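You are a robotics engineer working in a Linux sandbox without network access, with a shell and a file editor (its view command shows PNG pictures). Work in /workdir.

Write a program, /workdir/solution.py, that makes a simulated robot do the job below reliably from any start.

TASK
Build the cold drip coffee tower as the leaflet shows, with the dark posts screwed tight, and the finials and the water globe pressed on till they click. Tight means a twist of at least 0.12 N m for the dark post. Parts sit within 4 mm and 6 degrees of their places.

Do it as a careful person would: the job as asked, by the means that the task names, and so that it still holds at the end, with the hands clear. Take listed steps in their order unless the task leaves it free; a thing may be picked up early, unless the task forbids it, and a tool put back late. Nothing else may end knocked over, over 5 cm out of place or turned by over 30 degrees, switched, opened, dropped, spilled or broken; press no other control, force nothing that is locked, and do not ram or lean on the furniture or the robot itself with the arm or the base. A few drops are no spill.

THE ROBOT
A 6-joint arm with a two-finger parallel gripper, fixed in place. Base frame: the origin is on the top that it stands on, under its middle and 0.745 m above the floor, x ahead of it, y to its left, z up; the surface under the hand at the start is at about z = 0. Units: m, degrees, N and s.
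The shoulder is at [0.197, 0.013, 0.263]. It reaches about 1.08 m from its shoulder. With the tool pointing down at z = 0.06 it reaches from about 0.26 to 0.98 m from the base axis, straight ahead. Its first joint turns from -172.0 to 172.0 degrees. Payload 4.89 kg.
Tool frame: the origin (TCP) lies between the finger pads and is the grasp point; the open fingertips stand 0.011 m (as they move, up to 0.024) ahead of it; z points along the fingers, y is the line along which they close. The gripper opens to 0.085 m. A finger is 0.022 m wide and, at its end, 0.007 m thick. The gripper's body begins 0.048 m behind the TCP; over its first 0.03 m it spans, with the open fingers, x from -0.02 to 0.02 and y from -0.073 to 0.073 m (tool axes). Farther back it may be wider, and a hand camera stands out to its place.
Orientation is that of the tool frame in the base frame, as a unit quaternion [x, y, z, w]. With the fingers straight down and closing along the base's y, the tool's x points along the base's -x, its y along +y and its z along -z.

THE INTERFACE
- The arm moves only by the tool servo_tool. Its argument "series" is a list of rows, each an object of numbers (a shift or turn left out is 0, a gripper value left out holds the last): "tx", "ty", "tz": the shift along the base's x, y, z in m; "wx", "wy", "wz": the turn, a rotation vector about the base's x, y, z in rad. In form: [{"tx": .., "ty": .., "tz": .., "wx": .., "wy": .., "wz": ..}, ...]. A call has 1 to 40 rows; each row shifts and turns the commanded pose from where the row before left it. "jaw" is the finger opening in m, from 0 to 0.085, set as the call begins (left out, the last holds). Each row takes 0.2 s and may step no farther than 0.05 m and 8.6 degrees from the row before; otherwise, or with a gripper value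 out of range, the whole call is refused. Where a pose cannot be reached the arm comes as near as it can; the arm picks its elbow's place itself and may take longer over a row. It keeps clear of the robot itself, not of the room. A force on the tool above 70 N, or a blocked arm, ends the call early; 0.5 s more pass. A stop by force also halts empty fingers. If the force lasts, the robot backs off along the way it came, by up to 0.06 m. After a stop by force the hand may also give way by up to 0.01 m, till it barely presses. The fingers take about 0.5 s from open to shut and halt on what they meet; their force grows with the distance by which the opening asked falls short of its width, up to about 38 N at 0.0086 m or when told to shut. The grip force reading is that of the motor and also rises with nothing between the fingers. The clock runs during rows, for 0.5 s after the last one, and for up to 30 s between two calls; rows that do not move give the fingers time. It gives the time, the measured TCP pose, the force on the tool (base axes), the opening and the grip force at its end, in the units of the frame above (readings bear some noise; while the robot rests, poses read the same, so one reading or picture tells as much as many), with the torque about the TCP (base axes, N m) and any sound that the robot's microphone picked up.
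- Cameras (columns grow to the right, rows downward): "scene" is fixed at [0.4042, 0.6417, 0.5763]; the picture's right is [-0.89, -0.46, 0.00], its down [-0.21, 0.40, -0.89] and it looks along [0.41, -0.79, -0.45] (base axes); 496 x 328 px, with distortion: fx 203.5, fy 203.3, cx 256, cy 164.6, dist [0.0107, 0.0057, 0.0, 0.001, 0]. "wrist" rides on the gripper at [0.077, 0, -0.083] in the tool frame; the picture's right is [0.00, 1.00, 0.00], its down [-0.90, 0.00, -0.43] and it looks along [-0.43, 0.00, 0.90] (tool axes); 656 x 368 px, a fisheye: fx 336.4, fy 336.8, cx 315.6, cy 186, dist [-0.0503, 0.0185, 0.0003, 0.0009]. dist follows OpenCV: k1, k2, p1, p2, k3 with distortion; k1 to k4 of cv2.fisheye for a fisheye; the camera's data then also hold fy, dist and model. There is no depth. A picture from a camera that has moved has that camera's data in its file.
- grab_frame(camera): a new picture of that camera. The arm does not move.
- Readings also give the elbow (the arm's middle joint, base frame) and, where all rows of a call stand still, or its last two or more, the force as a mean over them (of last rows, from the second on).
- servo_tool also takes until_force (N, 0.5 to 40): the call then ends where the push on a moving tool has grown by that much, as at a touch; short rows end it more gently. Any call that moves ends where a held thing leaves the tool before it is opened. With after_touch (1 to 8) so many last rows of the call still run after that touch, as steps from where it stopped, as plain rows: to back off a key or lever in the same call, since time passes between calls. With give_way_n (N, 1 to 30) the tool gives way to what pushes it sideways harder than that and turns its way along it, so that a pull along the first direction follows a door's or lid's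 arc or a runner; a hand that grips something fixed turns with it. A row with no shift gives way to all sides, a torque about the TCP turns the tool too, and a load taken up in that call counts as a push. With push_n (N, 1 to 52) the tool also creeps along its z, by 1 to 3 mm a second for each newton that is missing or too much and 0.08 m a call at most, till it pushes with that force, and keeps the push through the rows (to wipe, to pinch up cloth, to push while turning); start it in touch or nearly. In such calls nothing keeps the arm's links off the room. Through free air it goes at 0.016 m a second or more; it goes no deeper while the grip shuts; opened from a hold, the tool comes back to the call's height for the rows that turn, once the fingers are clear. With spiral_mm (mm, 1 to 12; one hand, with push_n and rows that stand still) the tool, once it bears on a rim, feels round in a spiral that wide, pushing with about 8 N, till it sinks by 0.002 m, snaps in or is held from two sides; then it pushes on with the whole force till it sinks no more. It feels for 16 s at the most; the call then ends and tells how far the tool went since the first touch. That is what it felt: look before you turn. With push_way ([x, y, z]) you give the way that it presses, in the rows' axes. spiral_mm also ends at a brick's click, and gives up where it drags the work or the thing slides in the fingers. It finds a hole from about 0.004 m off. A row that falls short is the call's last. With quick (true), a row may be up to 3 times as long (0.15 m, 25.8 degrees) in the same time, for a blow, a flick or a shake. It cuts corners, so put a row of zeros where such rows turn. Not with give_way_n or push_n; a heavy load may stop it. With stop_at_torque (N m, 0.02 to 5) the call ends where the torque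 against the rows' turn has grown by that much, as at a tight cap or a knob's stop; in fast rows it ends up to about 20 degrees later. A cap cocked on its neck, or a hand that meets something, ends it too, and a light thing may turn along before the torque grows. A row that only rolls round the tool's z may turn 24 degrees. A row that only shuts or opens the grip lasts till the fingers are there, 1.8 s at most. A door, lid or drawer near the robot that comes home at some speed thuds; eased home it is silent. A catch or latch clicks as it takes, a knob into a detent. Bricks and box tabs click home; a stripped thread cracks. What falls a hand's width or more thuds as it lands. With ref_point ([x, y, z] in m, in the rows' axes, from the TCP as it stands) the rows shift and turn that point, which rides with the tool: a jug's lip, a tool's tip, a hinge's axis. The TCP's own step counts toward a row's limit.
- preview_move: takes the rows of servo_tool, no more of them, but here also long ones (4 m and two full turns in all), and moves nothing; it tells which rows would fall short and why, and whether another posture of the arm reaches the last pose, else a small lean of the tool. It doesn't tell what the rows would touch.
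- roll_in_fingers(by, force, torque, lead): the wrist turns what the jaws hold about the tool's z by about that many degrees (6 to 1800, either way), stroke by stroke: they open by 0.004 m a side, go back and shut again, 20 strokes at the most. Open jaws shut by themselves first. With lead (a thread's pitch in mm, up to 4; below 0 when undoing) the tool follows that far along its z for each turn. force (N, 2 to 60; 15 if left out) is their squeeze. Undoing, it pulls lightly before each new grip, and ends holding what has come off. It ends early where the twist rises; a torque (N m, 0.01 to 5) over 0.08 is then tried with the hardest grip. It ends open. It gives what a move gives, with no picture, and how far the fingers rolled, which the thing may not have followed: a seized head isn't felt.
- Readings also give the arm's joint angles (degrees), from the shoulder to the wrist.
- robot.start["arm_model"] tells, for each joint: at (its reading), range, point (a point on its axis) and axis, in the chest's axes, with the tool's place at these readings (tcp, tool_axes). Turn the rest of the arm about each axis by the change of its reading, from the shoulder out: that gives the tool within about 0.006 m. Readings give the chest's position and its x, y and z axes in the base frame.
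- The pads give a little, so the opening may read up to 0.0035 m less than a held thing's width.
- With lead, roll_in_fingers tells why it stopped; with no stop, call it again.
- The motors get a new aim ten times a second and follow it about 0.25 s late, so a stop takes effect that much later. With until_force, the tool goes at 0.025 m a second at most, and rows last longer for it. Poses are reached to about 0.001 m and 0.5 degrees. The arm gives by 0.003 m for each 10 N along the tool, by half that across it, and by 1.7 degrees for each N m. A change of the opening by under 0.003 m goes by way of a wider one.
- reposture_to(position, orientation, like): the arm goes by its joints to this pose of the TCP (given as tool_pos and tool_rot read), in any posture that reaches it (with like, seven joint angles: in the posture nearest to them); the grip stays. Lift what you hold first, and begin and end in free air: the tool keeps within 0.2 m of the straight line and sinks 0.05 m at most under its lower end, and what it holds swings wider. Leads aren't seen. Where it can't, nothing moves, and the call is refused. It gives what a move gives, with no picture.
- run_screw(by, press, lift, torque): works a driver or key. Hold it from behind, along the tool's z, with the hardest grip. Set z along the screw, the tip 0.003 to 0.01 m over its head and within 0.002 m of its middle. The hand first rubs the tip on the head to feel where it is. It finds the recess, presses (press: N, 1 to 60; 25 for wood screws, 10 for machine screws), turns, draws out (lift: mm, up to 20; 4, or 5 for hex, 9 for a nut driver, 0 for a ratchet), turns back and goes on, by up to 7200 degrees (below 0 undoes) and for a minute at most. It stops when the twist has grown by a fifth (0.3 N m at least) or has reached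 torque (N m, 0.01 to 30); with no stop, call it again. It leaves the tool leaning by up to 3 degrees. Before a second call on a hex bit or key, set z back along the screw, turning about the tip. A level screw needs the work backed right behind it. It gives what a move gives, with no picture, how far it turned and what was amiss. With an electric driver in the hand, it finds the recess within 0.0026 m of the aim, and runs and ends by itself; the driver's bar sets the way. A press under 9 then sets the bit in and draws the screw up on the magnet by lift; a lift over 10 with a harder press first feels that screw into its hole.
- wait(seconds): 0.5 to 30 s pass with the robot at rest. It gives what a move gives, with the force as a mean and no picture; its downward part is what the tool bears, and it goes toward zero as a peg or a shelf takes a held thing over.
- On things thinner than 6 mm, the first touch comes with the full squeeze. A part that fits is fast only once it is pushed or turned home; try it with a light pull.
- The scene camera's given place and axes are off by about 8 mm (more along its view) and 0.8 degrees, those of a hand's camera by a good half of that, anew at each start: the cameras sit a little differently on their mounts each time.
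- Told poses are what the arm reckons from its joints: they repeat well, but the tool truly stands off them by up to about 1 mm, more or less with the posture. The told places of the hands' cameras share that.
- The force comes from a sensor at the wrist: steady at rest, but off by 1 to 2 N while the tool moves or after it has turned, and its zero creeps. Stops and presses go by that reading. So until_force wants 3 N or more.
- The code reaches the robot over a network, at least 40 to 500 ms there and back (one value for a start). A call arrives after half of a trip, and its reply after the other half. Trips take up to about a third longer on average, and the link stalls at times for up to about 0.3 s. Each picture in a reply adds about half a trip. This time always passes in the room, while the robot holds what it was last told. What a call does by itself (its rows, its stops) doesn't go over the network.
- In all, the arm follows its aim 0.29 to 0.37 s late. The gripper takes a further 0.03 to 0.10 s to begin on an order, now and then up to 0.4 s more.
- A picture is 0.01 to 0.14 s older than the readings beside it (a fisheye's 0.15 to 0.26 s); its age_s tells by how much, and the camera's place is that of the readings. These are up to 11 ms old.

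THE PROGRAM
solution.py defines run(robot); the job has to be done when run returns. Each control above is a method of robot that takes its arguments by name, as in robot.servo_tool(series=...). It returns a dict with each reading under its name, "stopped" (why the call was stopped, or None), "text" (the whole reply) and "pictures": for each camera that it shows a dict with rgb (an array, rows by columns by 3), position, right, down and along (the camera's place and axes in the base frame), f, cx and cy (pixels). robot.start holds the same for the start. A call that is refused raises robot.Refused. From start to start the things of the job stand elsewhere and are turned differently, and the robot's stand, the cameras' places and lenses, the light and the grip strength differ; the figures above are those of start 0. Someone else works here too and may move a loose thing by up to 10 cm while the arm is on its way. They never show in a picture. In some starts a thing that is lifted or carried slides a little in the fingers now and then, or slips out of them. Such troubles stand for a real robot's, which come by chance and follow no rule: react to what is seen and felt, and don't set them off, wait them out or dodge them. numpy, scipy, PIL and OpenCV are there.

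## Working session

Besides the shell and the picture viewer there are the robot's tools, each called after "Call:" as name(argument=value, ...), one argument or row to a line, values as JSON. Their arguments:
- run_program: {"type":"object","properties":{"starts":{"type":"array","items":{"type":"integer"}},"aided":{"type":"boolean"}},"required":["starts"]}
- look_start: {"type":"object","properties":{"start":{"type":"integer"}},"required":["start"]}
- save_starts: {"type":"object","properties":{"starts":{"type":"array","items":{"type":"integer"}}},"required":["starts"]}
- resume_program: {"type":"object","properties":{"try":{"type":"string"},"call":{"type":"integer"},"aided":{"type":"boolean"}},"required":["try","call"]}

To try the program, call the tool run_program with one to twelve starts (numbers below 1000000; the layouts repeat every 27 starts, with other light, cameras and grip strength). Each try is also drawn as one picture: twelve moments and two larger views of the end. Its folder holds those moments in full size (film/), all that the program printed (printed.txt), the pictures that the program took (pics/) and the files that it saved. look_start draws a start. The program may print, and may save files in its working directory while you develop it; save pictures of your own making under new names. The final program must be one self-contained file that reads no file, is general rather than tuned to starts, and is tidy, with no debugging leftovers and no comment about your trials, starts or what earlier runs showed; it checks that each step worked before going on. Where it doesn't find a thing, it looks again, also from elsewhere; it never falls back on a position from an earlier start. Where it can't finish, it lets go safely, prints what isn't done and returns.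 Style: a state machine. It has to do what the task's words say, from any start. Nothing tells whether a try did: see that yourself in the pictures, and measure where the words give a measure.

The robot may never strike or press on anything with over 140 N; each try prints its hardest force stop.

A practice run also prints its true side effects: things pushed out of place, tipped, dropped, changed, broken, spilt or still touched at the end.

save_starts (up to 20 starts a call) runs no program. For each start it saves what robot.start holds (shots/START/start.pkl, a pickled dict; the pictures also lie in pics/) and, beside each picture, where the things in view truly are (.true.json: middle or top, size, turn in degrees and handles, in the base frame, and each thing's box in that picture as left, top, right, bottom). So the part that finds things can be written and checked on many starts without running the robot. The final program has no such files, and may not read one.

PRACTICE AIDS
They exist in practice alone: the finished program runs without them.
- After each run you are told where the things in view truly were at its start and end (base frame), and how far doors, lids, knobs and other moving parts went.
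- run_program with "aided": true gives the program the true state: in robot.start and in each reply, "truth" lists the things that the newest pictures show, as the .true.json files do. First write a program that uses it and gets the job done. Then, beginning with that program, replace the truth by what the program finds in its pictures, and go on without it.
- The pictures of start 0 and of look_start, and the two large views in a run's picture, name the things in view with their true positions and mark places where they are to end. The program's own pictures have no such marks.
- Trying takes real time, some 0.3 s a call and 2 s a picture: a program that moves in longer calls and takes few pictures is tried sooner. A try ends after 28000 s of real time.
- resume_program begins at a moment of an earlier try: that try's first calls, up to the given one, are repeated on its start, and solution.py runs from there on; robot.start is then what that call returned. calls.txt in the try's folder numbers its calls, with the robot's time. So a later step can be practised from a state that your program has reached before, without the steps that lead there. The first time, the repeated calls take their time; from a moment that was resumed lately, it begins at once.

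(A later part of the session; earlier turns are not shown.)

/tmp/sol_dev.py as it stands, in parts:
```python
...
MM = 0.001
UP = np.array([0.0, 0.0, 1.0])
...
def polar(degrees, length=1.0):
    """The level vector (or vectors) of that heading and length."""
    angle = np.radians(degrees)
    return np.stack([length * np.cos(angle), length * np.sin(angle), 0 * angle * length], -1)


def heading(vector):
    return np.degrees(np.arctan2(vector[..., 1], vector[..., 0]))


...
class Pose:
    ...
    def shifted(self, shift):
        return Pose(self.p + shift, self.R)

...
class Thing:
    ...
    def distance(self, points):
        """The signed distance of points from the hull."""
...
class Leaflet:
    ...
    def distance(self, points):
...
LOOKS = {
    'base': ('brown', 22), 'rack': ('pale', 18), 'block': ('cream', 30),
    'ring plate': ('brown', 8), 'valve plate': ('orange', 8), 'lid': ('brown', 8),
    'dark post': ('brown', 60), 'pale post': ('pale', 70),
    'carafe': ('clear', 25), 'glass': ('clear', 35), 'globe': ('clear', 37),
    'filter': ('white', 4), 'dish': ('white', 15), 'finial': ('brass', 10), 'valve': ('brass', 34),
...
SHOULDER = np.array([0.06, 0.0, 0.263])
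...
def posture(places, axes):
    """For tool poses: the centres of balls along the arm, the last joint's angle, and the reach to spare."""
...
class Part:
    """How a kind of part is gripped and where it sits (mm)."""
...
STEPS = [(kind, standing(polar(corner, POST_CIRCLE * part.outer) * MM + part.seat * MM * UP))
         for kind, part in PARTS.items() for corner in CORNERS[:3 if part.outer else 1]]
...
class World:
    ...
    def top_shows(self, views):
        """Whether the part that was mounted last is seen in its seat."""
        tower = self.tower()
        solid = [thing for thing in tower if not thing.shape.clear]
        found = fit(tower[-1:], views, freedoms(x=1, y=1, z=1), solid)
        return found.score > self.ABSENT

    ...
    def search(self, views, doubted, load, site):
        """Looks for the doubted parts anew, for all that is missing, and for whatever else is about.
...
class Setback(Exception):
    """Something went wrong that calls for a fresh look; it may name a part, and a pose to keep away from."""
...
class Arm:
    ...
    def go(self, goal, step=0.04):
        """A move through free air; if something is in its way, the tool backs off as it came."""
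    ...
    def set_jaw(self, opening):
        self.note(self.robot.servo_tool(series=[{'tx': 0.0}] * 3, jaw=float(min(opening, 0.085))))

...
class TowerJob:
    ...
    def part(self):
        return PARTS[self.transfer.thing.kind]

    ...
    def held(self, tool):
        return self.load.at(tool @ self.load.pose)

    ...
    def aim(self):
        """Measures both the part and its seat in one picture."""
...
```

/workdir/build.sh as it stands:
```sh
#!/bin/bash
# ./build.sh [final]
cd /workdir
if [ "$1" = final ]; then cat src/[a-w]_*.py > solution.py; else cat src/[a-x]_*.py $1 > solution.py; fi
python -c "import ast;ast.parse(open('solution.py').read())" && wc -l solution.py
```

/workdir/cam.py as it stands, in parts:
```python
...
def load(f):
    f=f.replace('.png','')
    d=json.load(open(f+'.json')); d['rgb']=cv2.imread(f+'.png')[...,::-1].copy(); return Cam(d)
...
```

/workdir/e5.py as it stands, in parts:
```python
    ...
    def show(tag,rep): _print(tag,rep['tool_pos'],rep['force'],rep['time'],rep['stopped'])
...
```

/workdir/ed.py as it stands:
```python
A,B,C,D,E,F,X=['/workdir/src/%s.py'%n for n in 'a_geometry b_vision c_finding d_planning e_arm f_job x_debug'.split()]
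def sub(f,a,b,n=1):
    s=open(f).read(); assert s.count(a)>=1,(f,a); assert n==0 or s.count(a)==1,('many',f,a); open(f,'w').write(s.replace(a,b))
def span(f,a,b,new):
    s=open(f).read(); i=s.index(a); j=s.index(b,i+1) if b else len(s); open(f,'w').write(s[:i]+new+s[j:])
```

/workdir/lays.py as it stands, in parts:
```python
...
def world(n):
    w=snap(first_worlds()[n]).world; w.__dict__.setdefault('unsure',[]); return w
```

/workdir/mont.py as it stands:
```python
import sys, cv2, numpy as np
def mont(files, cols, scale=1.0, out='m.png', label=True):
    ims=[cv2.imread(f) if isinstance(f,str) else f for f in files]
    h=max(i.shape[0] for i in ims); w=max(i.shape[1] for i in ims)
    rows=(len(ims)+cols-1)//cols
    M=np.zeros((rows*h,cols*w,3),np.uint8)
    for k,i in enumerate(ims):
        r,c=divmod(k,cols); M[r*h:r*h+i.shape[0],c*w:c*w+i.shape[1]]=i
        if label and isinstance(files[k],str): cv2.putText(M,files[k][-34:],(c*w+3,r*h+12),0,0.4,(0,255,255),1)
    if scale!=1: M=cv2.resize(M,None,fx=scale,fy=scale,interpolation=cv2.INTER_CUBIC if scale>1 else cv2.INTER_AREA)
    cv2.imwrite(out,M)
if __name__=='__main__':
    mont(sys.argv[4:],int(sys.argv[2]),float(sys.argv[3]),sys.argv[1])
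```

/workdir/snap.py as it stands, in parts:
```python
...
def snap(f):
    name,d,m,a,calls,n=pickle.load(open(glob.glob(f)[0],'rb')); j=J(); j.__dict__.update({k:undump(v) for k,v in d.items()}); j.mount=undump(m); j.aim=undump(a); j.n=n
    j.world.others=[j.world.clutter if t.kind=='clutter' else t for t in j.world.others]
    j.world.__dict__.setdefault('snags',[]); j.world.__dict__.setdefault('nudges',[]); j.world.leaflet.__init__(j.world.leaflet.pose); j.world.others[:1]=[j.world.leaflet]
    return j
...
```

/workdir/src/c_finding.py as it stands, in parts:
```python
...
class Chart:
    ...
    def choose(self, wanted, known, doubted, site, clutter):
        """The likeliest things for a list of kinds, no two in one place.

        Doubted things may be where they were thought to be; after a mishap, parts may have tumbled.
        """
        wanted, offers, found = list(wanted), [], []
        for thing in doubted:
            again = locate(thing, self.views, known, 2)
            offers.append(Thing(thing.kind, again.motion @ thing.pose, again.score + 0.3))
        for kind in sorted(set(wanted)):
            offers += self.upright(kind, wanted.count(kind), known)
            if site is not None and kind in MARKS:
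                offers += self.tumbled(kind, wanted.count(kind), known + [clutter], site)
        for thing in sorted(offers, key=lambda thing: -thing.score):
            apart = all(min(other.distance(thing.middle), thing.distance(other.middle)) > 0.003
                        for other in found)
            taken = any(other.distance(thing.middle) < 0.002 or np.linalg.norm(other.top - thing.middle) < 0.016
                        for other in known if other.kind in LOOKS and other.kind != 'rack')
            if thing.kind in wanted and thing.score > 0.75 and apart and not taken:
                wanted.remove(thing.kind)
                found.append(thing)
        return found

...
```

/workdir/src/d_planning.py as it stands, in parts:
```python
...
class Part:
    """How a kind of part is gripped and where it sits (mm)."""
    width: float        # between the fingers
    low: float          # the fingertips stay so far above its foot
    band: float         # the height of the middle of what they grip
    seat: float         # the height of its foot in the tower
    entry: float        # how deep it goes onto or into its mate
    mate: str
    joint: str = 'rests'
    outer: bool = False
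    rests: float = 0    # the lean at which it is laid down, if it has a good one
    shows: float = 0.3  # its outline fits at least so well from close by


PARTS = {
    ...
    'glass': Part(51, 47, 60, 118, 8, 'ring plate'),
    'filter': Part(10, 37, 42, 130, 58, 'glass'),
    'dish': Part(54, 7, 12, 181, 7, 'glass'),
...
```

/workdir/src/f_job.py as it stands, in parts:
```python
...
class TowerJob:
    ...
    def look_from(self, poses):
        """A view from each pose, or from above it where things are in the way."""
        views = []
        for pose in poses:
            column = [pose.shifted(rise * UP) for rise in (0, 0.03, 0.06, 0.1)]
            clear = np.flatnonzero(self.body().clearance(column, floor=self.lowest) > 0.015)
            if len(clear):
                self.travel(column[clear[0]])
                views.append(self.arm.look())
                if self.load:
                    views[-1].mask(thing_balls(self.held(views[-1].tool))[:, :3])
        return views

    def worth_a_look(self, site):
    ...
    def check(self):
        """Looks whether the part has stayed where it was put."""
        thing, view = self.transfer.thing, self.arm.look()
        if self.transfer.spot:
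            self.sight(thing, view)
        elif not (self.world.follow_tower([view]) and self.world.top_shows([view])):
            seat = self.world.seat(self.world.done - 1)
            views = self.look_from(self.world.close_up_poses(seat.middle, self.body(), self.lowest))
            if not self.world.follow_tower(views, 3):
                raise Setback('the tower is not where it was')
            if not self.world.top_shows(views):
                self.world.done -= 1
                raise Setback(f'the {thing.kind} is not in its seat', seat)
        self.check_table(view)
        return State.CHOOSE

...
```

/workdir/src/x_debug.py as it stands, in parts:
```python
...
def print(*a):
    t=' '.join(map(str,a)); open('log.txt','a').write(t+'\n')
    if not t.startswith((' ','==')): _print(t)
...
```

View /workdir/pics/m1.png

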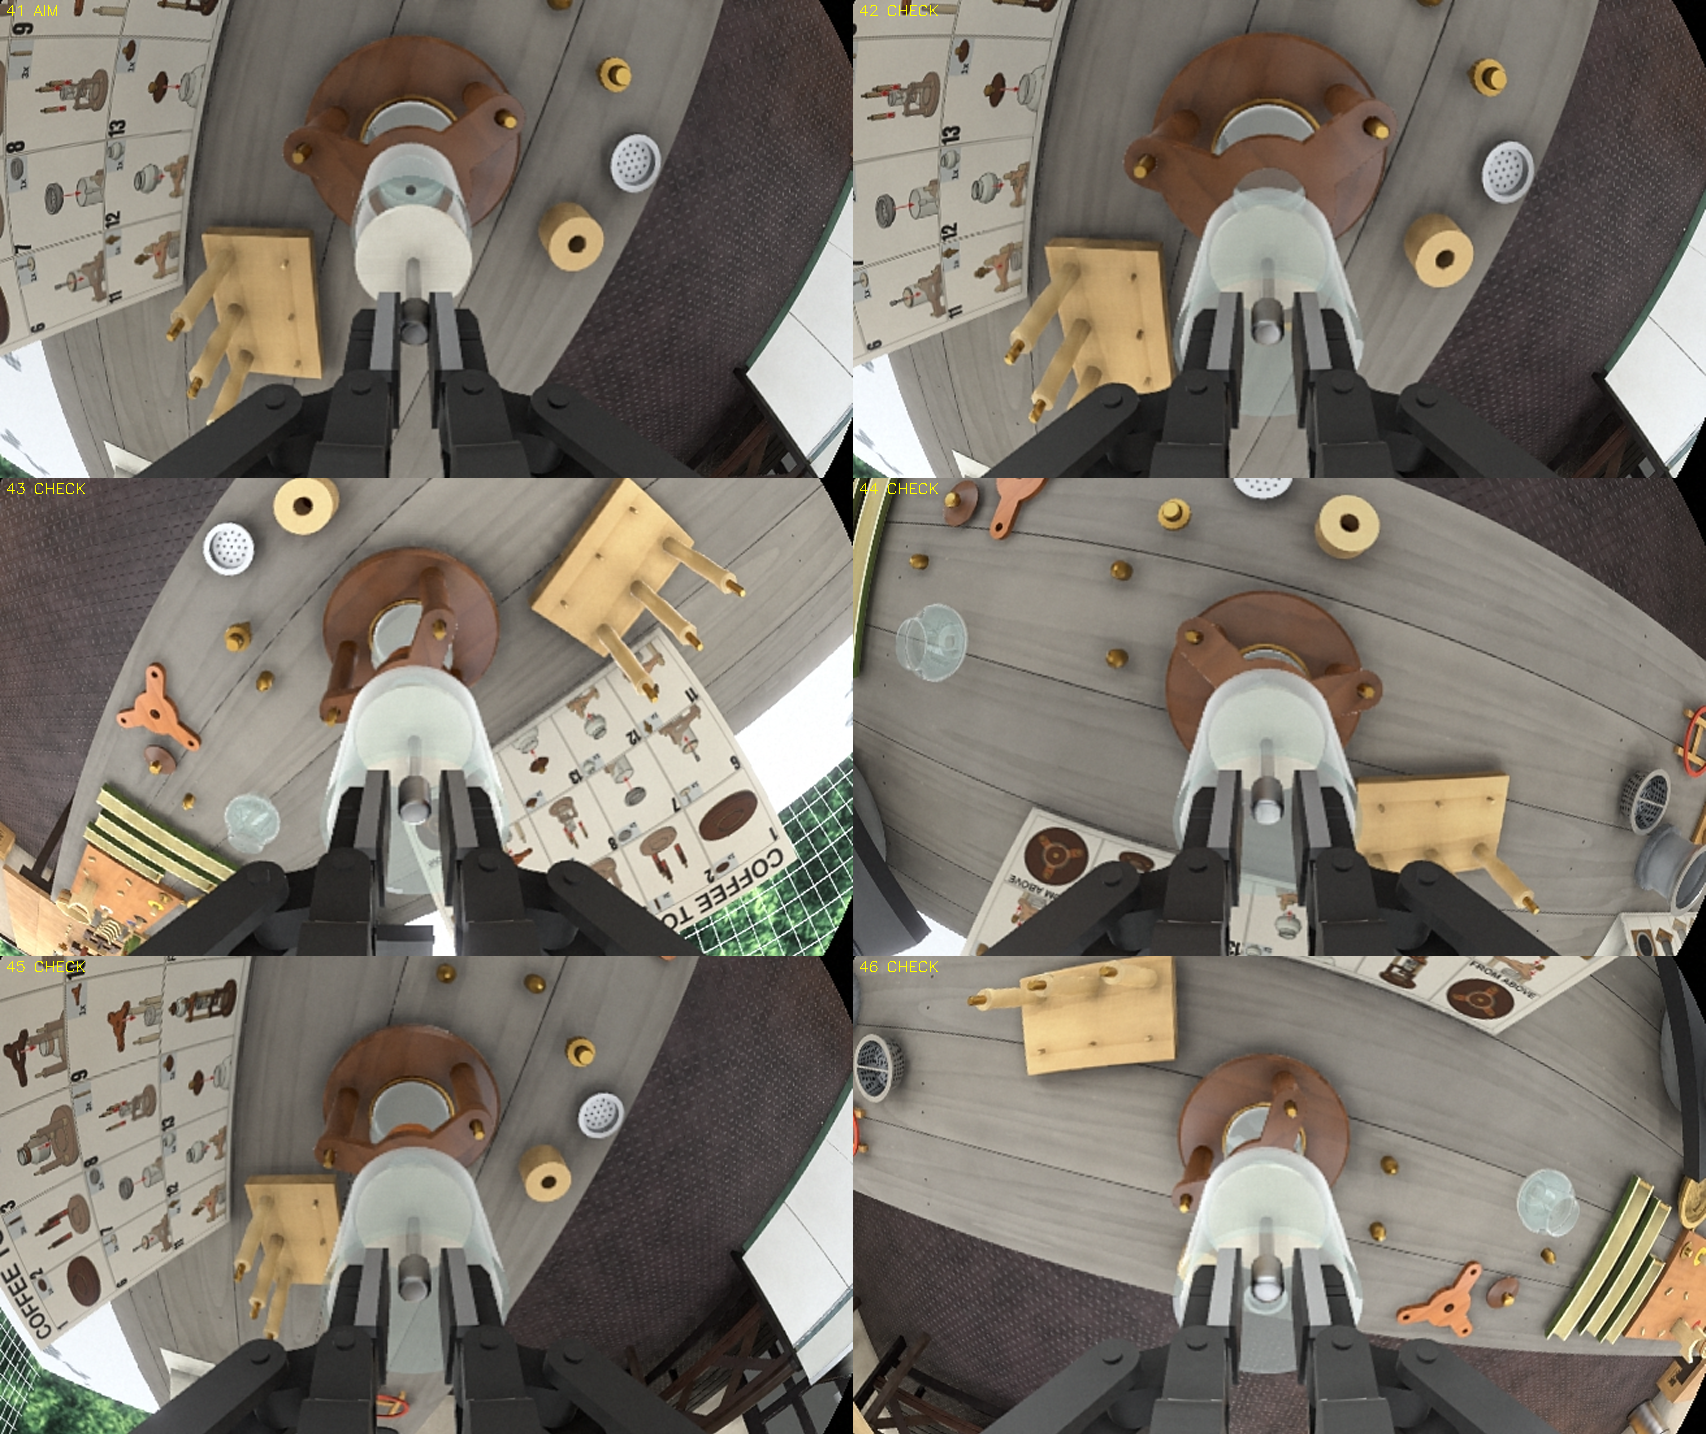

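```bash
cd /workdir && cat > t60.py <<'EOF'
from dev import *
import re
for d in sorted(glob.glob('runs/034_*')+glob.glob('runs/030_*')+glob.glob('runs/029_*')):
    L=open(d+'/log.txt').read()
    if '== step 6 filter' not in L: continue
    s=L.split('== step 6 filter')[1].split('== step')[0]
    m=re.search(r'fit v(\d+) filter x1 dof3',s)
    if not m: continue
    x=pickle.load(open('%s/v%03d.pkl'%(d,int(m.group(1))),'rb'))
    print(d[-3:],re.search(r'tilt \S+',s).group(0),'open %.4f'%x['width'],'tool z %.4f'%(x['tool'][0][2]-.05),'lean %.0f'%np.degrees(np.arccos(-x['tool'][1][2,2])),re.search(r'gripped.*',s).group(0),re.findall(r'feel 5.*',s)[-1:],re.findall(r'glass x1 dof2.*',s)[-1:])
EOF
python t60.py | cut -c1-240
```

```text
100 tilt -0 open 0.0157 tool z 0.1908 lean nan gripped 0.01 22.1 load [-1.0 -0.3 61.0] ['feel 5 from [0.4 0.2 65.8] to [0.5 -0.4 5.0] F [-0.2, 0.5, 0.9] w 0.01'] ['glass x1 dof2 score 0.88 n194 d[-0.8 -0.2 0.0] r[0.0 0.0 0.0] ']
101 tilt -0 open 0.0157 tool z 0.1921 lean nan gripped 0.0101 34.7 load [-0.0 0.1 61.5] ['feel 5 from [0.3 0.1 66.1] to [0.2 -0.0 5.4] F [-0.1, -0.2, 0.4] w 0.0101'] ['glass x1 dof2 score 0.85 n154 d[-0.3 0.5 0.0] r[0.0 0.0 0.0] ']
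102 tilt -0 open 0.0155 tool z 0.1918 lean nan gripped 0.0101 24.1 load [-0.1 0.8 61.2] ['feel 5 from [0.2 -0.3 66.4] to [0.4 -0.3 5.5] F [-0.1, -0.2, 0.3] w 0.0101'] ['glass x1 dof2 score 0.88 n196 d[0.8 -0.6 0.0] r[0.0 0.0 0.0] ']
103 tilt -0 open 0.0155 tool z 0.1924 lean nan gripped 0.0099 35.7 load [0.6 1.1 61.4] ['feel 5 from [0.1 -0.1 65.9] to [0.3 0.2 2.7] F [-0.1, 0.3, 1.1] w 0.0099'] ['glass x1 dof2 score 0.84 n196 d[0.4 0.3 0.0] r[0.0 0.0 0.0] ']
105 tilt -0 open 0.0156 tool z 0.1907 lean 0 gripped 0.0101 37.0 load [-0.1 0.6 60.5] ['feel 5 from [-0.2 -0.2 65.7] to [0.6 -0.7 5.2] F [0.1, 0.2, 0.7] w 0.0101'] ['glass x1 dof2 score 0.81 n156 d[0.3 -0.1 0.0] r[0.0 0.0 0.0] ']
106 tilt -0 open 0.0155 tool z 0.1911 lean 0 gripped 0.0101 34.1 load [-0.3 0.7 60.9] ['feel 5 from [0.2 0.1 65.6] to [0.5 -0.2 5.3] F [0.2, 0.1, 0.1] w 0.0101'] ['glass x1 dof2 score 0.83 n196 d[-0.1 0.2 0.0] r[0.0 0.0 0.0] ']
107 tilt -0 open 0.0155 tool z 0.1906 lean nan gripped 0.0099 33.6 load [-0.7 0.2 60.7] ['feel 5 from [0.3 -0.2 66.2] to [0.2 -0.4 5.4] F [0.4, 0.3, 0.1] w 0.0099'] ['glass x1 dof2 score 0.88 n194 d[-0.6 -0.3 0.0] r[0.0 0.0 0.0] ']
108 tilt -0 open 0.0164 tool z 0.1906 lean 0 gripped 0.0101 43.0 load [-0.1 0.3 62.2] ['feel 5 from [0.3 0.3 66.3] to [0.7 -0.1 2.8] F [-0.8, 0.0, 3.6] w 0.0101'] ['glass x1 dof2 score 0.85 n194 d[0.2 -0.1 0.0] r[0.0 0.0 0.0] ']
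109 tilt -0 open 0.0156 tool z 0.1937 lean nan gripped 0.0101 25.3 load [-0.0 -0.1 60.4] ['feel 5 from [-0.1 0.2 65.5] to [0.5 0.2 5.8] F [0.1, -0.5, 0.1] w 0.0097'] ['glass x1 dof2 score 0.85 n192 d[0.4 -0.7 0.0] r[0.0 0.0 0.0] ']
110 tilt -0 open 0.0160 tool z 0.1918 lean nan gripped 0.0101 21.0 load [0.2 0.8 61.2] ['feel 5 from [-0.2 0.4 66.2] to [0.2 -0.0 5.1] F [0.6, -1.3, 0.3] w 0.0101'] ['glass x1 dof2 score 0.87 n151 d[1.1 -0.4 0.0] r[0.0 0.0 0.0] ']
111 tilt -0 open 0.0156 tool z 0.1921 lean 0 gripped 0.0099 26.1 load [0.1 1.0 61.4] ['feel 5 from [-0.7 0.5 65.5] to [-0.4 -0.3 5.3] F [0.1, -0.5, 0.3] w 0.0099'] ['glass x1 dof2 score 0.81 n194 d[0.0 -0.2 0.0] r[0.0 0.0 0.0] ']
113 tilt -0 open 0.0163 tool z 0.1921 lean nan gripped 0.0099 40.6 load [-0.9 -0.0 61.8] ['feel 5 from [-0.4 0.0 66.0] to [0.0 0.0 4.9] F [0.8, -0.5, -0.1] w 0.0099'] ['glass x1 dof2 score 0.83 n194 d[-0.5 0.6 0.0] r[0.0 0.0 0.0] ']
114 tilt -0 open 0.0156 tool z 0.1914 lean 0 gripped 0.0099 28.8 load [0.9 0.3 61.1] ['feel 5 from [-0.2 0.1 65.8] to [0.0 0.3 5.0] F [-1.0, 0.9, 0.0] w 0.0099'] ['glass x1 dof2 score 0.80 n155 d[0.1 0.4 0.0] r[0.0 0.0 0.0] ']
115 tilt -0 open 0.0155 tool z 0.1906 lean 0 gripped 0.0101 20.7 load [0.2 0.0 61.9] ['feel 5 from [-0.1 -0.0 66.1] to [0.1 -0.0 3.5] F [-1.0, -0.3, 4.2] w 0.0101'] ['glass x1 dof2 score 0.86 n192 d[0.4 0.4 0.0] r[0.0 0.0 0.0] ']
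116 tilt -0 open 0.0155 tool z 0.1914 lean nan gripped 0.0101 40.9 load [-0.4 -0.2 60.9] ['feel 5 from [0.0 0.0 65.7] to [0.5 -0.5 5.2] F [-0.4, 0.1, 0.5] w 0.0101'] ['glass x1 dof2 score 0.86 n153 d[-0.4 0.9 0.0] r[0.0 0.0 0.0] ']
117 tilt -0 open 0.0165 tool z 0.1910 lean nan gripped 0.01 35.0 load [-0.4 0.4 60.9] ['feel 5 from [0.0 -0.2 66.3] to [-0.1 0.0 5.2] F [-0.3, 0.8, 0.8] w 0.01'] ['glass x1 dof2 score 0.83 n153 d[0.2 -1.2 0.0] r[0.0 0.0 0.0] ']
118 tilt -0 open 0.0155 tool z 0.1922 lean 1 gripped 0.0101 29.1 load [0.5 0.6 61.9] ['feel 5 from [-0.0 -0.1 66.2] to [0.3 -0.3 5.2] F [0.0, -0.8, 0.8] w 0.0101'] ['glass x1 dof2 score 0.86 n198 d[0.2 -0.6 0.0] r[0.0 0.0 0.0] ']
119 tilt -8 open 0.0156 tool z 0.1917 lean 8 gripped 0.01 33.2 load [-6.2 0.3 61.5] ['feel 5 from [0.1 -0.6 66.5] to [0.4 -0.2 5.4] F [-0.2, -0.1, 0.2] w 0.01'] ['glass x1 dof2 score 0.92 n188 d[-0.6 0.3 0.0] r[0.0 0.0 0.0] ']
120 tilt -0 open 0.0155 tool z 0.1893 lean 0 gripped 0.0101 33.1 load [0.5 1.6 61.0] ['feel 5 from [0.3 0.3 66.3] to [0.5 0.2 3.2] F [-0.6, 0.2, 2.7] w 0.0101'] ['glass x1 dof2 score 0.83 n194 d[0.0 -0.7 0.0] r[0.0 0.0 0.0] ']
121 tilt -0 open 0.0156 tool z 0.1927 lean 0 gripped 0.0099 40.0 load [0.0 -0.2 61.3] ['feel 5 from [0.3 -0.3 65.5] to [0.2 -0.5 6.4] F [0.0, 0.1, 0.5] w 0.0099'] ['glass x1 dof2 score 0.88 n194 d[-0.0 -0.7 0.0] r[0.0 0.0 0.0] ']
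122 tilt -0 open 0.0157 tool z 0.1916 lean 0 gripped 0.0096 38.9 load [-0.3 0.4 61.5] ['feel 5 from [0.2 -0.4 65.8] to [0.5 -0.0 5.5] F [0.0, -0.1, -0.1] w 0.0096'] ['glass x1 dof2 score 0.81 n155 d[0.8 -0.3 0.0] r[0.0 0.0 0.0] ']
123 tilt -0 open 0.0155 tool z 0.1912 lean 1 gripped 0.0099 40.1 load [-1.0 0.6 61.2] ['feel 5 from [0.1 0.1 65.8] to [0.5 -0.0 5.2] F [0.6, -0.4, 0.6] w 0.0099'] ['glass x1 dof2 score 0.81 n196 d[0.1 -1.3 0.0] r[0.0 0.0 0.0] ']
124 tilt -0 open 0.0163 tool z 0.1913 lean 0 gripped 0.0101 41.1 load [1.1 0.6 61.2] ['feel 5 from [0.2 -0.0 65.8] to [0.2 -0.5 4.7] F [-0.2, 0.3, 0.4] w 0.0101'] ['glass x1 dof2 score 0.83 n155 d[1.1 0.1 0.0] r[0.0 0.0 0.0] ']
125 tilt -0 open 0.0156 tool z 0.1915 lean nan gripped 0.0097 32.5 load [-0.7 -0.3 61.9] ['feel 5 from [-0.4 -0.0 66.0] to [-0.2 -0.3 5.2] F [0.0, -0.2, 0.4] w 0.0097'] ['glass x1 dof2 score 0.83 n196 d[-0.8 0.2 0.0] r[0.0 0.0 0.0] ']
126 tilt -0 open 0.0165 tool z 0.1918 lean nan gripped 0.01 37.7 load [0.9 0.3 61.6] ['feel 5 from [-0.2 0.2 66.0] to [0.6 0.2 5.3] F [0.1, 0.0, 0.7] w 0.01'] ['glass x1 dof2 score 0.90 n196 d[-0.3 0.1 0.0] r[0.0 0.0 0.0] ']
127 tilt -0 open 0.0164 tool z 0.1904 lean 0 gripped 0.0101 43.2 load [0.5 -0.3 60.7] ['feel 5 from [-0.1 -0.4 66.0] to [0.2 -0.2 5.2] F [0.3, 0.2, 0.2] w 0.0101'] ['glass x1 dof2 score 0.80 n155 d[0.8 -0.6 0.0] r[0.0 0.0 0.0] ']
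128 tilt -0 open 0.0156 tool z 0.1902 lean 0 gripped 0.0099 34.8 load [-0.2 0.1 60.4] ['feel 5 from [0.5 0.1 66.0] to [0.6 -0.3 5.3] F [-0.1, -0.3, 0.6] w 0.0099'] ['glass x1 dof2 score 0.84 n154 d[-0.6 -0.3 0.0] r[0.0 0.0 0.0] ']
129 tilt -0 open 0.0156 tool z 0.1913 lean 1 gripped 0.01 45.2 load [1.4 1.0 61.2] ['feel 5 from [-0.2 -0.2 66.0] to [0.1 -0.2 3.0] F [-0.4, 0.2, 0.8] w 0.01'] ['glass x1 dof2 score 0.85 n155 d[0.4 -1.1 0.0] r[0.0 0.0 0.0] ']
130 tilt -0 open 0.0155 tool z 0.1922 lean 0 gripped 0.0101 40.3 load [0.8 1.3 62.0] ['feel 5 from [0.6 -0.3 65.9] to [1.1 0.1 5.1] F [-0.1, -0.5, 0.9] w 0.0101'] ['glass x1 dof2 score 0.87 n152 d[0.3 -0.7 0.0] r[0.0 0.0 0.0] ']
131 tilt -0 open 0.0161 tool z 0.1910 lean 0 gripped 0.0099 20.8 load [0.4 -0.0 61.3] ['feel 5 from [0.2 -0.2 65.5] to [0.1 -0.3 2.8] F [0.5, 0.4, -0.4] w 0.0099'] ['glass x1 dof2 score 0.83 n155 d[-0.2 0.7 0.0] r[0.0 0.0 0.0] ']
132 tilt -0 open 0.0155 tool z 0.1921 lean nan gripped 0.0099 39.0 load [0.6 0.5 61.6] ['feel 5 from [0.5 0.0 66.0] to [0.5 -0.2 5.5] F [0.2, 0.0, 0.2] w 0.0099'] ['glass x1 dof2 score 0.86 n155 d[0.4 -0.8 0.0] r[0.0 0.0 0.0] ']
133 tilt -0 open 0.0156 tool z 0.1911 lean 0 gripped 0.0095 32.5 load [0.5 0.7 61.3] ['feel 5 from [0.2 0.0 65.9] to [0.1 0.0 4.9] F [0.0, 0.0, 0.1] w 0.0095'] ['glass x1 dof2 score 0.88 n192 d[0.3 -0.4 0.0] r[0.0 0.0 0.0] ']
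134 tilt -0 open 0.0164 tool z 0.1919 lean nan gripped 0.01 34.8 load [0.7 0.1 62.0] ['feel 5 from [-0.3 -0.1 66.0] to [0.3 0.2 4.9] F [-0.1, -0.3, 0.2] w 0.01'] ['glass x1 dof2 score 0.87 n194 d[0.5 1.1 0.0] r[0.0 0.0 0.0] ']
135 tilt -0 open 0.0160 tool z 0.1906 lean 0 gripped 0.0101 23.0 load [-1.1 -0.4 60.6] ['feel 5 from [-0.1 -0.4 65.9] to [-0.1 -0.5 5.4] F [-1.2, 0.1, -0.1] w 0.0101'] ['glass x1 dof2 score 0.83 n155 d[-0.5 -0.7 0.0] r[0.0 0.0 0.0] ']/workdir/t60.py:10: RuntimeWarning: invalid value encountered in arccos
  print(d[-3:],re.search(r'tilt \S+',s).group(0),'open %.4f'%x['width'],'tool z %.4f'%(x['tool'][0][2]-.05),'lean %.0f'%np.degrees(np.arccos(-x['tool'][1][2,2])),re.search(r'gripped.*',s).group(0),re.findall(r'feel 5.*',s)[-1:],re.findall(r'glass x1 dof2.*',s)[-1:])
```

```bash
cd /workdir && python - <<'EOF'
from ed import *
sub(D,"""    shows: float = 0.3  # its outline fits at least so well from close by
""","""    shows: float = 0.3  # its outline fits at least so well from close by
    drop: float = 0     # it is let go so far above its seat, as the fingers have no room to open lower down
""")
sub(D,"Part(10, 37, 42, 130, 58, 'glass')","Part(10, 37, 42, 130, 58, 'glass', drop=7)")
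sub(F,"""        if self.load:
            thing.pose, self.load = self.held(self.arm.pose).pose, None
            self.arm.set_jaw(self.arm.width + (0.006 if thing.kind == 'filter' else 0.012))
""","""        cramped = self.part.drop and not self.transfer.spot
        if cramped:
            self.arm.go(self.arm.aim.shifted(self.part.drop * MM * UP), 0.004)
        if self.load:
            thing.pose, self.load = self.held(self.arm.pose).pose, None
            self.arm.set_jaw(self.arm.width + (0.005 if cramped else 0.012))
""")
sub(F,"""            if not self.world.top_shows(views):
                self.world.done -= 1
                raise Setback(f'the {thing.kind} is not in its seat', seat)
""","""            done = self.world.done
            while self.world.done and not self.world.top_shows(views):
                self.world.done -= 1
            if self.world.done < done:
                raise Setback(f'the {STEPS[self.world.done][0]} is not in its seat', seat)
""")
EOF
cat sm.py; python sm.py 034 | cut -c1-260 | head -90
```

```text
import sys,glob,re,os
for d in sorted(glob.glob('runs/%s*'%sys.argv[1]),key=lambda d:int(re.findall(r'start(\d+)',d)[0])):
    f=d+'/log.txt' if os.path.exists(d+'/log.txt') else d+'/printed.txt'
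    L=open(f).read().split('\n'); print('#####',d); cur='';pecks=0;out=[];low=[]
    def flush():
        global pecks
        if pecks>1: out.append('%s:%d pecks'%(cur,pecks))
        pecks=0
    for l in L:
        if l.startswith('== step'):
            flush(); m=re.match(r'== step (\d+) ([a-z ]+) \[',l); cur=m[1]+' '+m[2]
            if 'spot' in l: out.append('shift '+m[2]+(' skew' if 'skew 0' not in l else ''))
        elif l.startswith('    feel 5'): pecks+=1
        elif 'SLID' in l: out.append('\n  '+cur+' '+l.strip()[:120])
        elif l.startswith('   !'):
            if 'snap' in l and 'force on the tool ch' in l or 'roll_in' in l and ('None None 10' in l or 'torque asked' in l): continue
            out.append('\n  '+cur+' '+l.strip()[:130])
        elif l.startswith('   found'): out.append(l.strip()[:200].replace('np.float32',''))
        elif l and not l.startswith((' ','==')): flush(); out.append('\n  '+cur+' >> '+l[:160])
        elif l.startswith('  File') : out.append('\n'+l)
        m=re.match(r'    fit v(\d+) ([a-z ]+) x\d+ dof\d score (\S+) n(\d+)',l)
        if m and float(m[3])<.45 and int(m[4])>0 and m[2]!='studs': low.append('v%s %s %s'%(m[1],m[2],m[3]))
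    print(' | '.join(out)); 
    if low: print('  low:',', '.join(dict.fromkeys(low)))
##### runs/034_start124
found 18 of 18 [] [] mount [2.7 -1.0 1.4] [0.1 0.1 0.6] | shift valve plate | 0 dark post:3 pecks | 2 dark post:3 pecks | 9 pale post:3 pecks | 10 pale post:4 pecks | 
  17 lid >> The tower is built. | 
  17 lid >> real time 1225 cpu 50 calls 547 MB 391
  low: v18 dark post 0.40, v47 pale post 0.38, v51 pale post 0.44, v52 pale post 0.43, v56 pale post 0.44
##### runs/034_start125
found 18 of 18 [] [] mount [-3.2 0.2 -4.4] [-0.3 -0.1 0.3] | shift valve plate | shift finial | 
  16 globe SLID v85 match 0.33 -> 0.70 [0.6 -0.0 0.3] lean 0.0 | 
  17 lid >> The tower is built. | 
  17 lid >> real time 1173 cpu 52 calls 530 MB 391
  low: v53 dark post 0.40
##### runs/034_start126
found 18 of 18 [] [] mount [1.2 3.5 -3.3] [0.1 0.0 0.5] | shift valve plate | 
  12 finial >> APPROACH: the finial is not seen as it was | found 6 of 6 [] [('finial', '[0.520 0.144 0.013]', 0, 0, 1.36)] mount [1.2 3.5 -3.3] [0.1 0.0 0.5] | found 6 of 6 [] [('finial', '[0.519 0.143 0.013]', 0, 0, 1.37)] mount [1.2 3.5 -3.3] [0.1 0.0 0.5] 
  17 lid >> The tower is built. | 
  17 lid >> real time 1181 cpu 62 calls 532 MB 401
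  low: v57 dark post 0.31, v63 finial 0.23, v63 finial 0.24
##### runs/034_start127
found 18 of 18 [] [] mount [2.2 0.4 -8.5] [-0.0 0.2 0.3] | shift valve plate | shift valve | 
  0 valve >> CHECK: the valve is not seen as it was | found 18 of 18 [] [('valve', '[0.573 0.024 0.014]', 64, -99, 1.06)] mount [2.2 0.4 -8.5] [-0.0 0.2 0.3] | found 18 of 18 [] [('valve', '[0.573 0.024 0.011]', 68, -99, 1.15)] mount [2.2 0.4 -8.5] [-0.0 0.2 0
  17 lid >> The tower is built. | 
  17 lid >> real time 1301 cpu 66 calls 584 MB 398
  low: v18 valve 0.15, v18 valve 0.22, v61 pale post 0.36, v70 dark post 0.16
##### runs/034_start128
found 18 of 18 [('dark post', 0.84)] [] mount [1.4 3.6 3.0] [-0.4 -0.0 0.4] | shift valve plate | shift globe | 
  0 globe SLID v17 match 0.42 -> 0.64 [0.8 -0.0 1.8] lean 0.9 | 10 pale post:3 pecks | 
  12 finial SLID v69 match 0.23 -> 0.81 [-0.0 0.0 1.9] lean 0.0 | 
  17 lid >> The tower is built. | 
  17 lid >> real time 1216 cpu 48 calls 534 MB 361
  low: v16 globe 0.40, v51 pale post 0.41, v61 dark post 0.29
##### runs/034_start129
found 18 of 18 [] [] mount [-0.7 0.3 -6.3] [-0.2 0.3 0.5] | shift valve plate | 0 dark post:3 pecks | 1 dark post:3 pecks | 2 dark post:3 pecks | 
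  6 filter SLID v41 match 0.72 -> 0.75 [0.0 0.0 2.2] lean 0.0 | 
  6 filter >> CHECK: the filter is not in its seat | found 12 of 12 [('filter', 0.82)] [('filter', '[0.772 -0.004 0.038]', 0, -30, 0.82)] mount [-0.7 0.3 -6.3] [-0.2 0.3 0.5] | found 11 of 12 [] [] mount [-0.7 0.3 -6.3] [-0.2 0.3 0.5] | 
  6 filter ! servo_tool thud None  [0.4, -0.2, -0.1] 0.0852 | found 11 of 12 [] [] mount [-0.7 0.3 -6.3] [-0.2 0.3 0.5] | 
  6 filter >> Not found: filter | found 12 of 12 [('filter', 0.81)] [('valve', '[0.659 0.012 0.012]', 66, 145, 1.13), ('filter', '[0.714 -0.040 0.031]', 52, -58, 0.81)] mount [-0.7 0.3 -6.3] [-0.2 0.3 0.5] | found 12 of 12 [('filter', 0.86)] [('valve', '[0.658
  6 filter >> APPROACH: the filter is not seen as it was | found 12 of 12 [] [('valve', '[0.538 0.004 0.011]', 68, 93, 1.12), ('filter', '[0.695 -0.014 0.013]', 121, 109, 0.96)] mount [-0.7 0.3 -6.3] [-0.2 0.3 0.5] | found 12 of 12 [('filter', 0.82)] [('valve'
  6 filter >> PUSH: the fingers met something on their way to the filter | found 12 of 12 [('filter', 0.83)] [('valve', '[0.539 0.004 0.011]', 68, 94, 1.12), ('filter', '[0.773 -0.004 0.038]', 0, -58, 0.83)] mount [-0.7 0.3 -6.3] [-0.2 0.3 0.5] | found 12 of 1
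  6 filter >> APPROACH: the filter is not seen as it was | found 12 of 12 [('filter', 0.82)] [('valve', '[0.539 0.004 0.011]', 68, 94, 1.12), ('filter', '[0.772 -0.004 0.038]', 0, -75, 0.82)] mount [-0.7 0.3 -6.3] [-0.2 0.3 0.5] | found 12 of 12 [] [('valve', 
  6 filter >> APPROACH: the filter is not seen as it was | found 12 of 12 [] [('valve', '[0.539 0.004 0.011]', 68, 94, 1.12), ('filter', '[0.690 -0.024 0.013]', 120, 106, 0.98)] mount [-0.7 0.3 -6.3] [-0.2 0.3 0.5] | found 12 of 12 [('filter', 0.77)] [('valve'
  6 filter >> APPROACH: the filter is not seen as it was | found 12 of 12 [] [('valve', '[0.539 0.004 0.011]', 68, 94, 1.12), ('filter', '[0.690 -0.024 0.013]', 120, 105, 0.98)] mount [-0.7 0.3 -6.3] [-0.2 0.3 0.5] | found 12 of 12 [('filter', 0.77)] [('valve'
  6 filter >> PUSH: the fingers met something on their way to the filter | found 12 of 12 [('filter', 0.85)] [('valve', '[0.539 0.004 0.011]', 68, 94, 1.12), ('filter', '[0.761 0.003 0.045]', 18, 166, 0.85)] mount [-0.7 0.3 -6.3] [-0.2 0.3 0.5] | found 11 of 1
  6 filter >> GRASP: the fingers did not close on the filter as they should | found 12 of 12 [('filter', 0.8)] [('valve', '[0.539 0.004 0.011]', 68, 94, 1.12), ('filter', '[0.761 0.003 0.044]', 21, 151, 0.8)] mount [-0.7 0.3 -6.3] [-0.2 0.3 0.5] | found 12 of 
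  6 filter >> GRASP: the fingers did not close on the filter as they should | found 12 of 12 [] [('valve', '[0.538 0.004 0.011]', 68, 94, 1.12), ('filter', '[0.691 -0.023 0.013]', 120, 107, 0.97)] mount [-0.7 0.3 -6.3] [-0.2 0.3 0.5] | found 12 of 12 [('filter
  6 filter >> APPROACH: the filter is not seen as it was | found 12 of 12 [('filter', 0.8)] [('valve', '[0.538 0.004 0.011]', 68, 93, 1.12), ('filter', '[0.767 0.002 0.038]', 0, 150, 0.8)] mount [-0.7 0.3 -6.3] [-0.2 0.3 0.5] | found 12 of 12 [] [('valve', '[0
  6 filter >> Not found: filter | found 12 of 12 [] [('valve', '[0.539 0.003 0.011]', 68, 93, 1.12), ('filter', '[0.692 -0.023 0.013]', 119, 107, 0.97)] mount [-0.7 0.3 -6.3] [-0.2 0.3 0.5] | found 12 of 12 [('filter', 0.9)] [('valve', '[0.539 0.003 0.011]', 6
  6 filter >> PUSH: a move was stopped: it fell short | 
  6 filter >> RECOVER: a move was stopped: it fell short | found 12 of 12 [('filter', 0.9)] [('valve', '[0.538 0.004 0.011]', 68, 94, 1.12), ('filter', '[0.691 -0.022 0.013]', 119, 107, 0.9)] mount [-0.7 0.3 -6.3] [-0.2 0.3 0.5] | shift filter | 
  6 filter >> APPROACH: the filter is not seen as it was | found 12 of 12 [('filter', 0.81)] [('valve', '[0.538 0.004 0.011]', 68, 94, 1.12), ('filter', '[0.761 0.003 0.045]', 18, 167, 0.81)] mount [-0.7 0.3 -6.3] [-0.2 0.3 0.5] | found 12 of 12 [('filter', 0.
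  6 filter >> CHECK: the filter is not seen as it was | found 12 of 12 [('filter', 0.83)] [('valve', '[0.539 0.004 0.011]', 68, 94, 1.12), ('filter', '[0.694 -0.024 0.014]', 123, 102, 0.83)] mount [-0.7 0.3 -6.3] [-0.2 0.3 0.5] | found 12 of 12 [('filter', 0.7
  6 filter >> DRAG: the fingers met something on their way to the filter | found 12 of 12 [('filter', 0.82)] [('valve', '[0.538 0.004 0.011]', 68, 94, 1.12), ('filter', '[0.762 0.003 0.044]', 19, 153, 0.82)] mount [-0.7 0.3 -6.3] [-0.2 0.3 0.5] | found 12 of 1
  6 filter >> APPROACH: the filter is not seen as it was | 
  6 filter >> Not done: filter, dish, pale post, pale post, pale post, valve plate, finial, finial, finial, valve, globe, lid | 
  6 filter >> real time 2070 cpu 380 calls 1020 MB 462
  low: v42 filter 0.12, v43 filter 0.04, v73 filter 0.25, v73 filter 0.26, v87 filter 0.40, v101 filter 0.30, v101 filter 0.32, v115 filter 0.29, v125 filter 0.28, v125 filter 0.31, v153 filter 0.35, v153 filter 0.34, v154 filter 0.22, v164 filter 0.33, v164 f
##### runs/034_start130
found 18 of 18 [] [] mount [-0.4 0.2 11.5] [-0.1 0.1 0.3] | shift valve plate | 0 dark post:5 pecks | 1 dark post:3 pecks | 
  5 glass >> APPROACH: the glass is not seen as it was | found 13 of 13 [] [('glass', '[0.596 0.009 0.035]', 0, 31, 1.28)] mount [-0.4 0.2 11.5] [-0.1 0.1 0.3] | found 13 of 13 [] [('glass', '[0.595 0.009 0.035]', 0, 56, 1.28)] mount [-0.4 0.2 11.5] [-0.1 0.1 
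  17 lid >> The tower is built. | 
  17 lid >> real time 1352 cpu 62 calls 604 MB 401
  low: v35 glass 0.19, v67 dark post 0.38, v68 dark post 0.37
##### runs/034_start131
found 18 of 18 [] [] mount [7.0 1.6 -4.2] [0.2 0.0 0.5] | shift valve plate | 
  6 filter SLID v41 match 0.73 -> 0.79 [0.0 -0.0 2.2] lean 0.0 | 
  11 valve plate SLID v61 match 0.15 -> 0.59 [4.4 -0.0 0.6] lean 0.0 | 
  13 finial >> APPROACH: the finial is not seen as it was | found 5 of 5 [] [('finial', '[0.546 0.201 0.013]', 0, 0, 1.35)] mount [7.0 1.6 -4.2] [0.2 0.0 0.5] | found 5 of 5 [] [('finial', '[0.545 0.200 0.013]', 0, 0, 1.36)] mount [7.0 1.6 -4.2] [0.2 0.0 0.5] 
  17 lid >> The tower is built. | 
  17 lid >> real time 1270 cpu 58 calls 537 MB 402
  low: v57 dark post 0.40, v67 finial 0.00, v67 finial 0.04
##### runs/034_start132
found 18 of 18 [('dark post', 0.85)] [] mount [4.2 7.9 4.1] [1.2 0.3 1.1] | shift valve plate | 0 dark post:3 pecks | shift dark post | 
  5 glass ! servo_tool thud stopped in row 6: the held thing left the tool; the commanded pose is now the measured one  [0.3, 0.4, -0.4] 0.0 | 
  5 glass >> CARRY: the glass is not in the fingers | found 13 of 13 [] [('glass', '[0.718 0.022 0.035]', 0, 132, 1.33)] mount [4.2 7.9 4.1] [1.2 0.3 1.1] | found 13 of 13 [] [('glass', '[0.718 0.022 0.035]', 0, 140, 1.3)] mount [4.2 7.9 4.1] [1.2 0.3 1.1] | 1
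  17 lid >> The tower is built. | 
  17 lid >> real time 1240 cpu 63 calls 583 MB 402
  low: v63 pale post 0.43
##### runs/034_start133
found 18 of 18 [('pale post', 0.91)] [] mount [0.6 2.6 6.5] [-0.2 0.3 0.3] | shift valve plate | 0 dark post:2 pecks | 
  8 pale post SLID v49 match 0.71 -> 0.78 [0.0 0.0 2.9] lean 0.0 | 9 pale post:3 pecks | 
  17 lid >> The tower is built. | 
  17 lid >> real time 1155 cpu 49 calls 522 MB 393
  low: v22 dark post 0.37, v48 pale post 0.41, v49 dark post 0.40, v57 dark post 0.33, v73 pale post 0.43
##### runs/034_start134
found 18 of 18 [('rack', 0.89)] [] mount [1.3 2.7 -0.4] [0.1 -0.0 0.5] | shift valve plate | shift dark post | 2 dark post:4 pecks | 10 pale post:4 pecks | 
  17 lid >> The tower is built. | 
  17 lid >> real time 1253 cpu 52 calls 552 MB 391
  low: v77 pale post 0.43
##### runs/034_start135
found 18 of 18 [] [] mount [1.4 -1.1 -6.5] [-0.4 -0.1 0.4] | shift valve plate | 12 finial:2 pecks | 
  17 lid >> The tower is built. | 
```

```bash
cd /workdir && grep -n -B14 -A6 "PUSH: a move was stopped" runs/034_start129/log.txt | cut -c1-200; grep -c . runs/034_start129/calls.txt; ls runs/034_start129/s07[4-9]*
```

```text
278-   INSPECT call 781 t 1711.5
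279-   found 11 of 12 [] [('valve', '[0.538 0.004 0.011]', 68, 93, 1.12)] mount [-0.7 0.3 -6.3] [-0.2 0.3 0.5]
280-   INSPECT call 794 t 1740.1
281-Not found: filter
282-   RECOVER call 794 t 1740.1
283-   SURVEY call 795 t 1748.3
284-    fit v189 base x6 dof3 score 0.69 n2187 d[0.6 -0.1 0.0] r[0.0 0.0 0.1] 
285-   found 12 of 12 [] [('valve', '[0.539 0.003 0.011]', 68, 93, 1.12), ('filter', '[0.692 -0.023 0.013]', 119, 107, 0.97)] mount [-0.7 0.3 -6.3] [-0.2 0.3 0.5]
286-   INSPECT call 810 t 1766.4
287-   found 12 of 12 [('filter', 0.9)] [('valve', '[0.539 0.003 0.011]', 68, 93, 1.12), ('filter', '[0.691 -0.022 0.013]', 119, 105, 0.9)] mount [-0.7 0.3 -6.3] [-0.2 0.3 0.5]
288-   INSPECT call 823 t 1792.5
289-== step 6 filter [0.697 -0.043 0.025] tilt -168 skew 0 spot [0.690 -0.019 0.025] lean 119 LYING 119 call 823 t 1792.5
290-    fit v198 filter x1 dof3 score 0.34 n139 d[2.6 0.7 0.0] r[0.0 0.0 6.6] 
291-    fit v198 filter x1 dof3 score 0.18 n127 d[6.7 -6.6 0.0] r[0.0 0.0 16.0] 
292:PUSH: a move was stopped: it fell short
293-   RECOVER call 831 t 1820.1
294-RECOVER: a move was stopped: it fell short
295-   RECOVER call 833 t 1823.2
296-   SURVEY call 834 t 1824.4
297-    fit v199 base x6 dof3 score 0.66 n3581 d[-0.1 -0.6 0.0] r[0.0 0.0 -0.0] 
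298-   found 12 of 12 [('filter', 0.9)] [('valve', '[0.538 0.004 0.011]', 68, 94, 1.12), ('filter', '[0.691 -0.022 0.013]', 119, 107, 0.9)] mount [-0.7 0.3 -6.3] [-0.2 0.3 0.5]
1020
runs/034_start129/s0745_APPROACH.pkl
runs/034_start129/s0745_CHOOSE.pkl
runs/034_start129/s0745_INSPECT.pkl
runs/034_start129/s0751_RECOVER.pkl
runs/034_start129/s0752_SURVEY.pkl
runs/034_start129/s0769_INSPECT.pkl
runs/034_start129/s0781_INSPECT.pkl
runs/034_start129/s0794_INSPECT.pkl
runs/034_start129/s0794_RECOVER.pkl
runs/034_start129/s0795_SURVEY.pkl
```

```bash
cd /workdir && python - <<'EOF'
from t31 import *
j=snap('runs/034_start129/s0831_RECOVER*'); w=j.world
print('aim',show(j.aim),'lean',180-j.aim.lean); print('stand',show(j.stand)); print([show(s) for s in w.snags])
for p in (j.stand,j.stand.shifted(.05*UP),j.stand.shifted(.038*UP),j.aim):
    l,roll,sp=posture(p.p[None],p.R[None]); 
    wrist3=p.p-0.242*p.R[:,2]; radius=np.hypot(*(wrist3-SHOULDER)[:2]); swing=heading(wrist3-SHOULDER)-np.degrees(np.arcsin(.134/radius)); left=polar(swing+90)
    print(show(p),'z.left %.2f'%(p.R[:,2]@left),'z',p.R[:,2].round(2))
j=snap('runs/034_start129/s0833_RECOVER*'); print(show(j.aim))
EOF
sed -n 822,835p runs/034_start129/calls.txt; cat kin.py | head -40
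```

```text
aim [ 0.708 -0.064  0.076] yaw -165 tilt 12 roll 150 span 0.591 0.024 lean 12.01624081634634
stand [ 0.71  -0.063  0.026] yaw -159 tilt 12 roll 144 span 0.587 0.03
['[ 0.711 -0.009  0.027] yaw -72 tilt 12 roll 62 span 0.523 0.112', '[ 0.665 -0.062  0.022] yaw 74 tilt -0 roll -93 span 0.383 0.081', '[ 0.768 -0.001  0.074] yaw 56 tilt -0 roll -67 span 0.598 0.107', '[ 0.769 -0.002  0.074] yaw 40 tilt -0 roll -51 span 0.599 0.123', '[ 0.71  -0.063  0.075] yaw -159 tilt 12 roll 144 span 0.590 0.03']
[ 0.71  -0.063  0.026] yaw -159 tilt 12 roll 144 span 0.587 0.03 z.left -0.12 z [-0.19 -0.08 -0.98]
[ 0.71  -0.063  0.076] yaw -159 tilt 12 roll 144 span 0.590 0.03 z.left -0.12 z [-0.19 -0.08 -0.98]
[ 0.71  -0.063  0.064] yaw -159 tilt 12 roll 144 span 0.589 0.03 z.left -0.12 z [-0.19 -0.08 -0.98]
[ 0.708 -0.064  0.076] yaw -165 tilt 12 roll 150 span 0.591 0.024 z.left -0.11 z [-0.2  -0.05 -0.98]
[ 0.707 -0.064  0.116] yaw -165 tilt 12 roll 150 span 0.597 0.024
822 1792.5 s wait
823 1792.6 s grab_frame
824 1804.1 s servo_tool
825 1810.0 s servo_tool
826 1814.8 s servo_tool
827 1816.3 s servo_tool
828 1817.5 s wait
829 1817.6 s grab_frame
830 1818.9 s servo_tool
831 1820.1 s servo_tool
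832 1821.6 s servo_tool
833 1823.2 s servo_tool
834 1824.4 s servo_tool
835 1826.1 s servo_tool
import numpy as np
from scipy.spatial.transform import Rotation as Rot
def attitude(yaw,tilt=0.0):
    return Rot.from_euler('ZY',[yaw,-tilt],degrees=True).as_matrix()@np.diag([-1.,1,-1])
class Kin:
    def __init__(s,start):
        m=start['arm_model']; k=[i for i,a in enumerate(m['axis']) if np.any(a)]; s.k=k
        C=np.array(start['chest axes']).T; o=np.array(start['chest position'])
        s.at=np.radians(np.array(m['at'])[k]); s.rng=np.radians(np.array(m['range'])[k])
        s.pt=np.array(m['point'])[k]@C.T+o; s.ax=np.array(m['axis'])[k]@C.T; s.ax/=np.linalg.norm(s.ax,axis=1)[:,None]
        s.tcp=C@m['tcp']+o; s.R=C@np.array(m['tool_axes']).T
    def fk(s,q):
        R=np.eye(3); t=np.zeros(3); P=[];A=[]
        for p,a,Ri in zip(s.pt,s.ax,Rot.from_rotvec(s.ax*(q-s.at)[:,None]).as_matrix()):
            P.append(R@p+t); A.append(R@a); t=t+R@(p-Ri@p); R=R@Ri
        return R@s.tcp+t,R@s.R,np.array(P),np.array(A)
    def ik(s,p,R,q):
        q=q.copy()
        for _ in range(40):
            pp,RR,P,A=s.fk(q); e=np.r_[p-pp,0.3*Rot.from_matrix(R@RR.T).as_rotvec()]
            if np.linalg.norm(e)<1e-4: return q
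            J=np.r_[np.cross(A,pp-P).T,0.3*A.T]
            d=J.T@np.linalg.solve(J@J.T+1e-4*np.eye(6),e); q=np.clip(q+d*min(1,0.4/abs(d).max()),s.rng[:,0],s.rng[:,1])
        return None
```

```bash
cd /workdir && python - <<'EOF'
from ed import *
sub(C,"""            taken = any(other.distance(thing.middle) < 0.002 or np.linalg.norm(other.top - thing.middle) < 0.016
                        for other in known if other.kind in LOOKS and other.kind != 'rack')
""","""            taken = any(other.distance(thing.middle) < 0.002 or np.linalg.norm(other.top - thing.middle) < 0.016
                        or other.distance(thing.pose.p) < -0.002
                        for other in known if other.kind in LOOKS and other.kind != 'rack')
""")
EOF
./build.sh; rm -rf keep/src_v9; cp -r src keep/src_v9
```

```text
2257 solution.py
```

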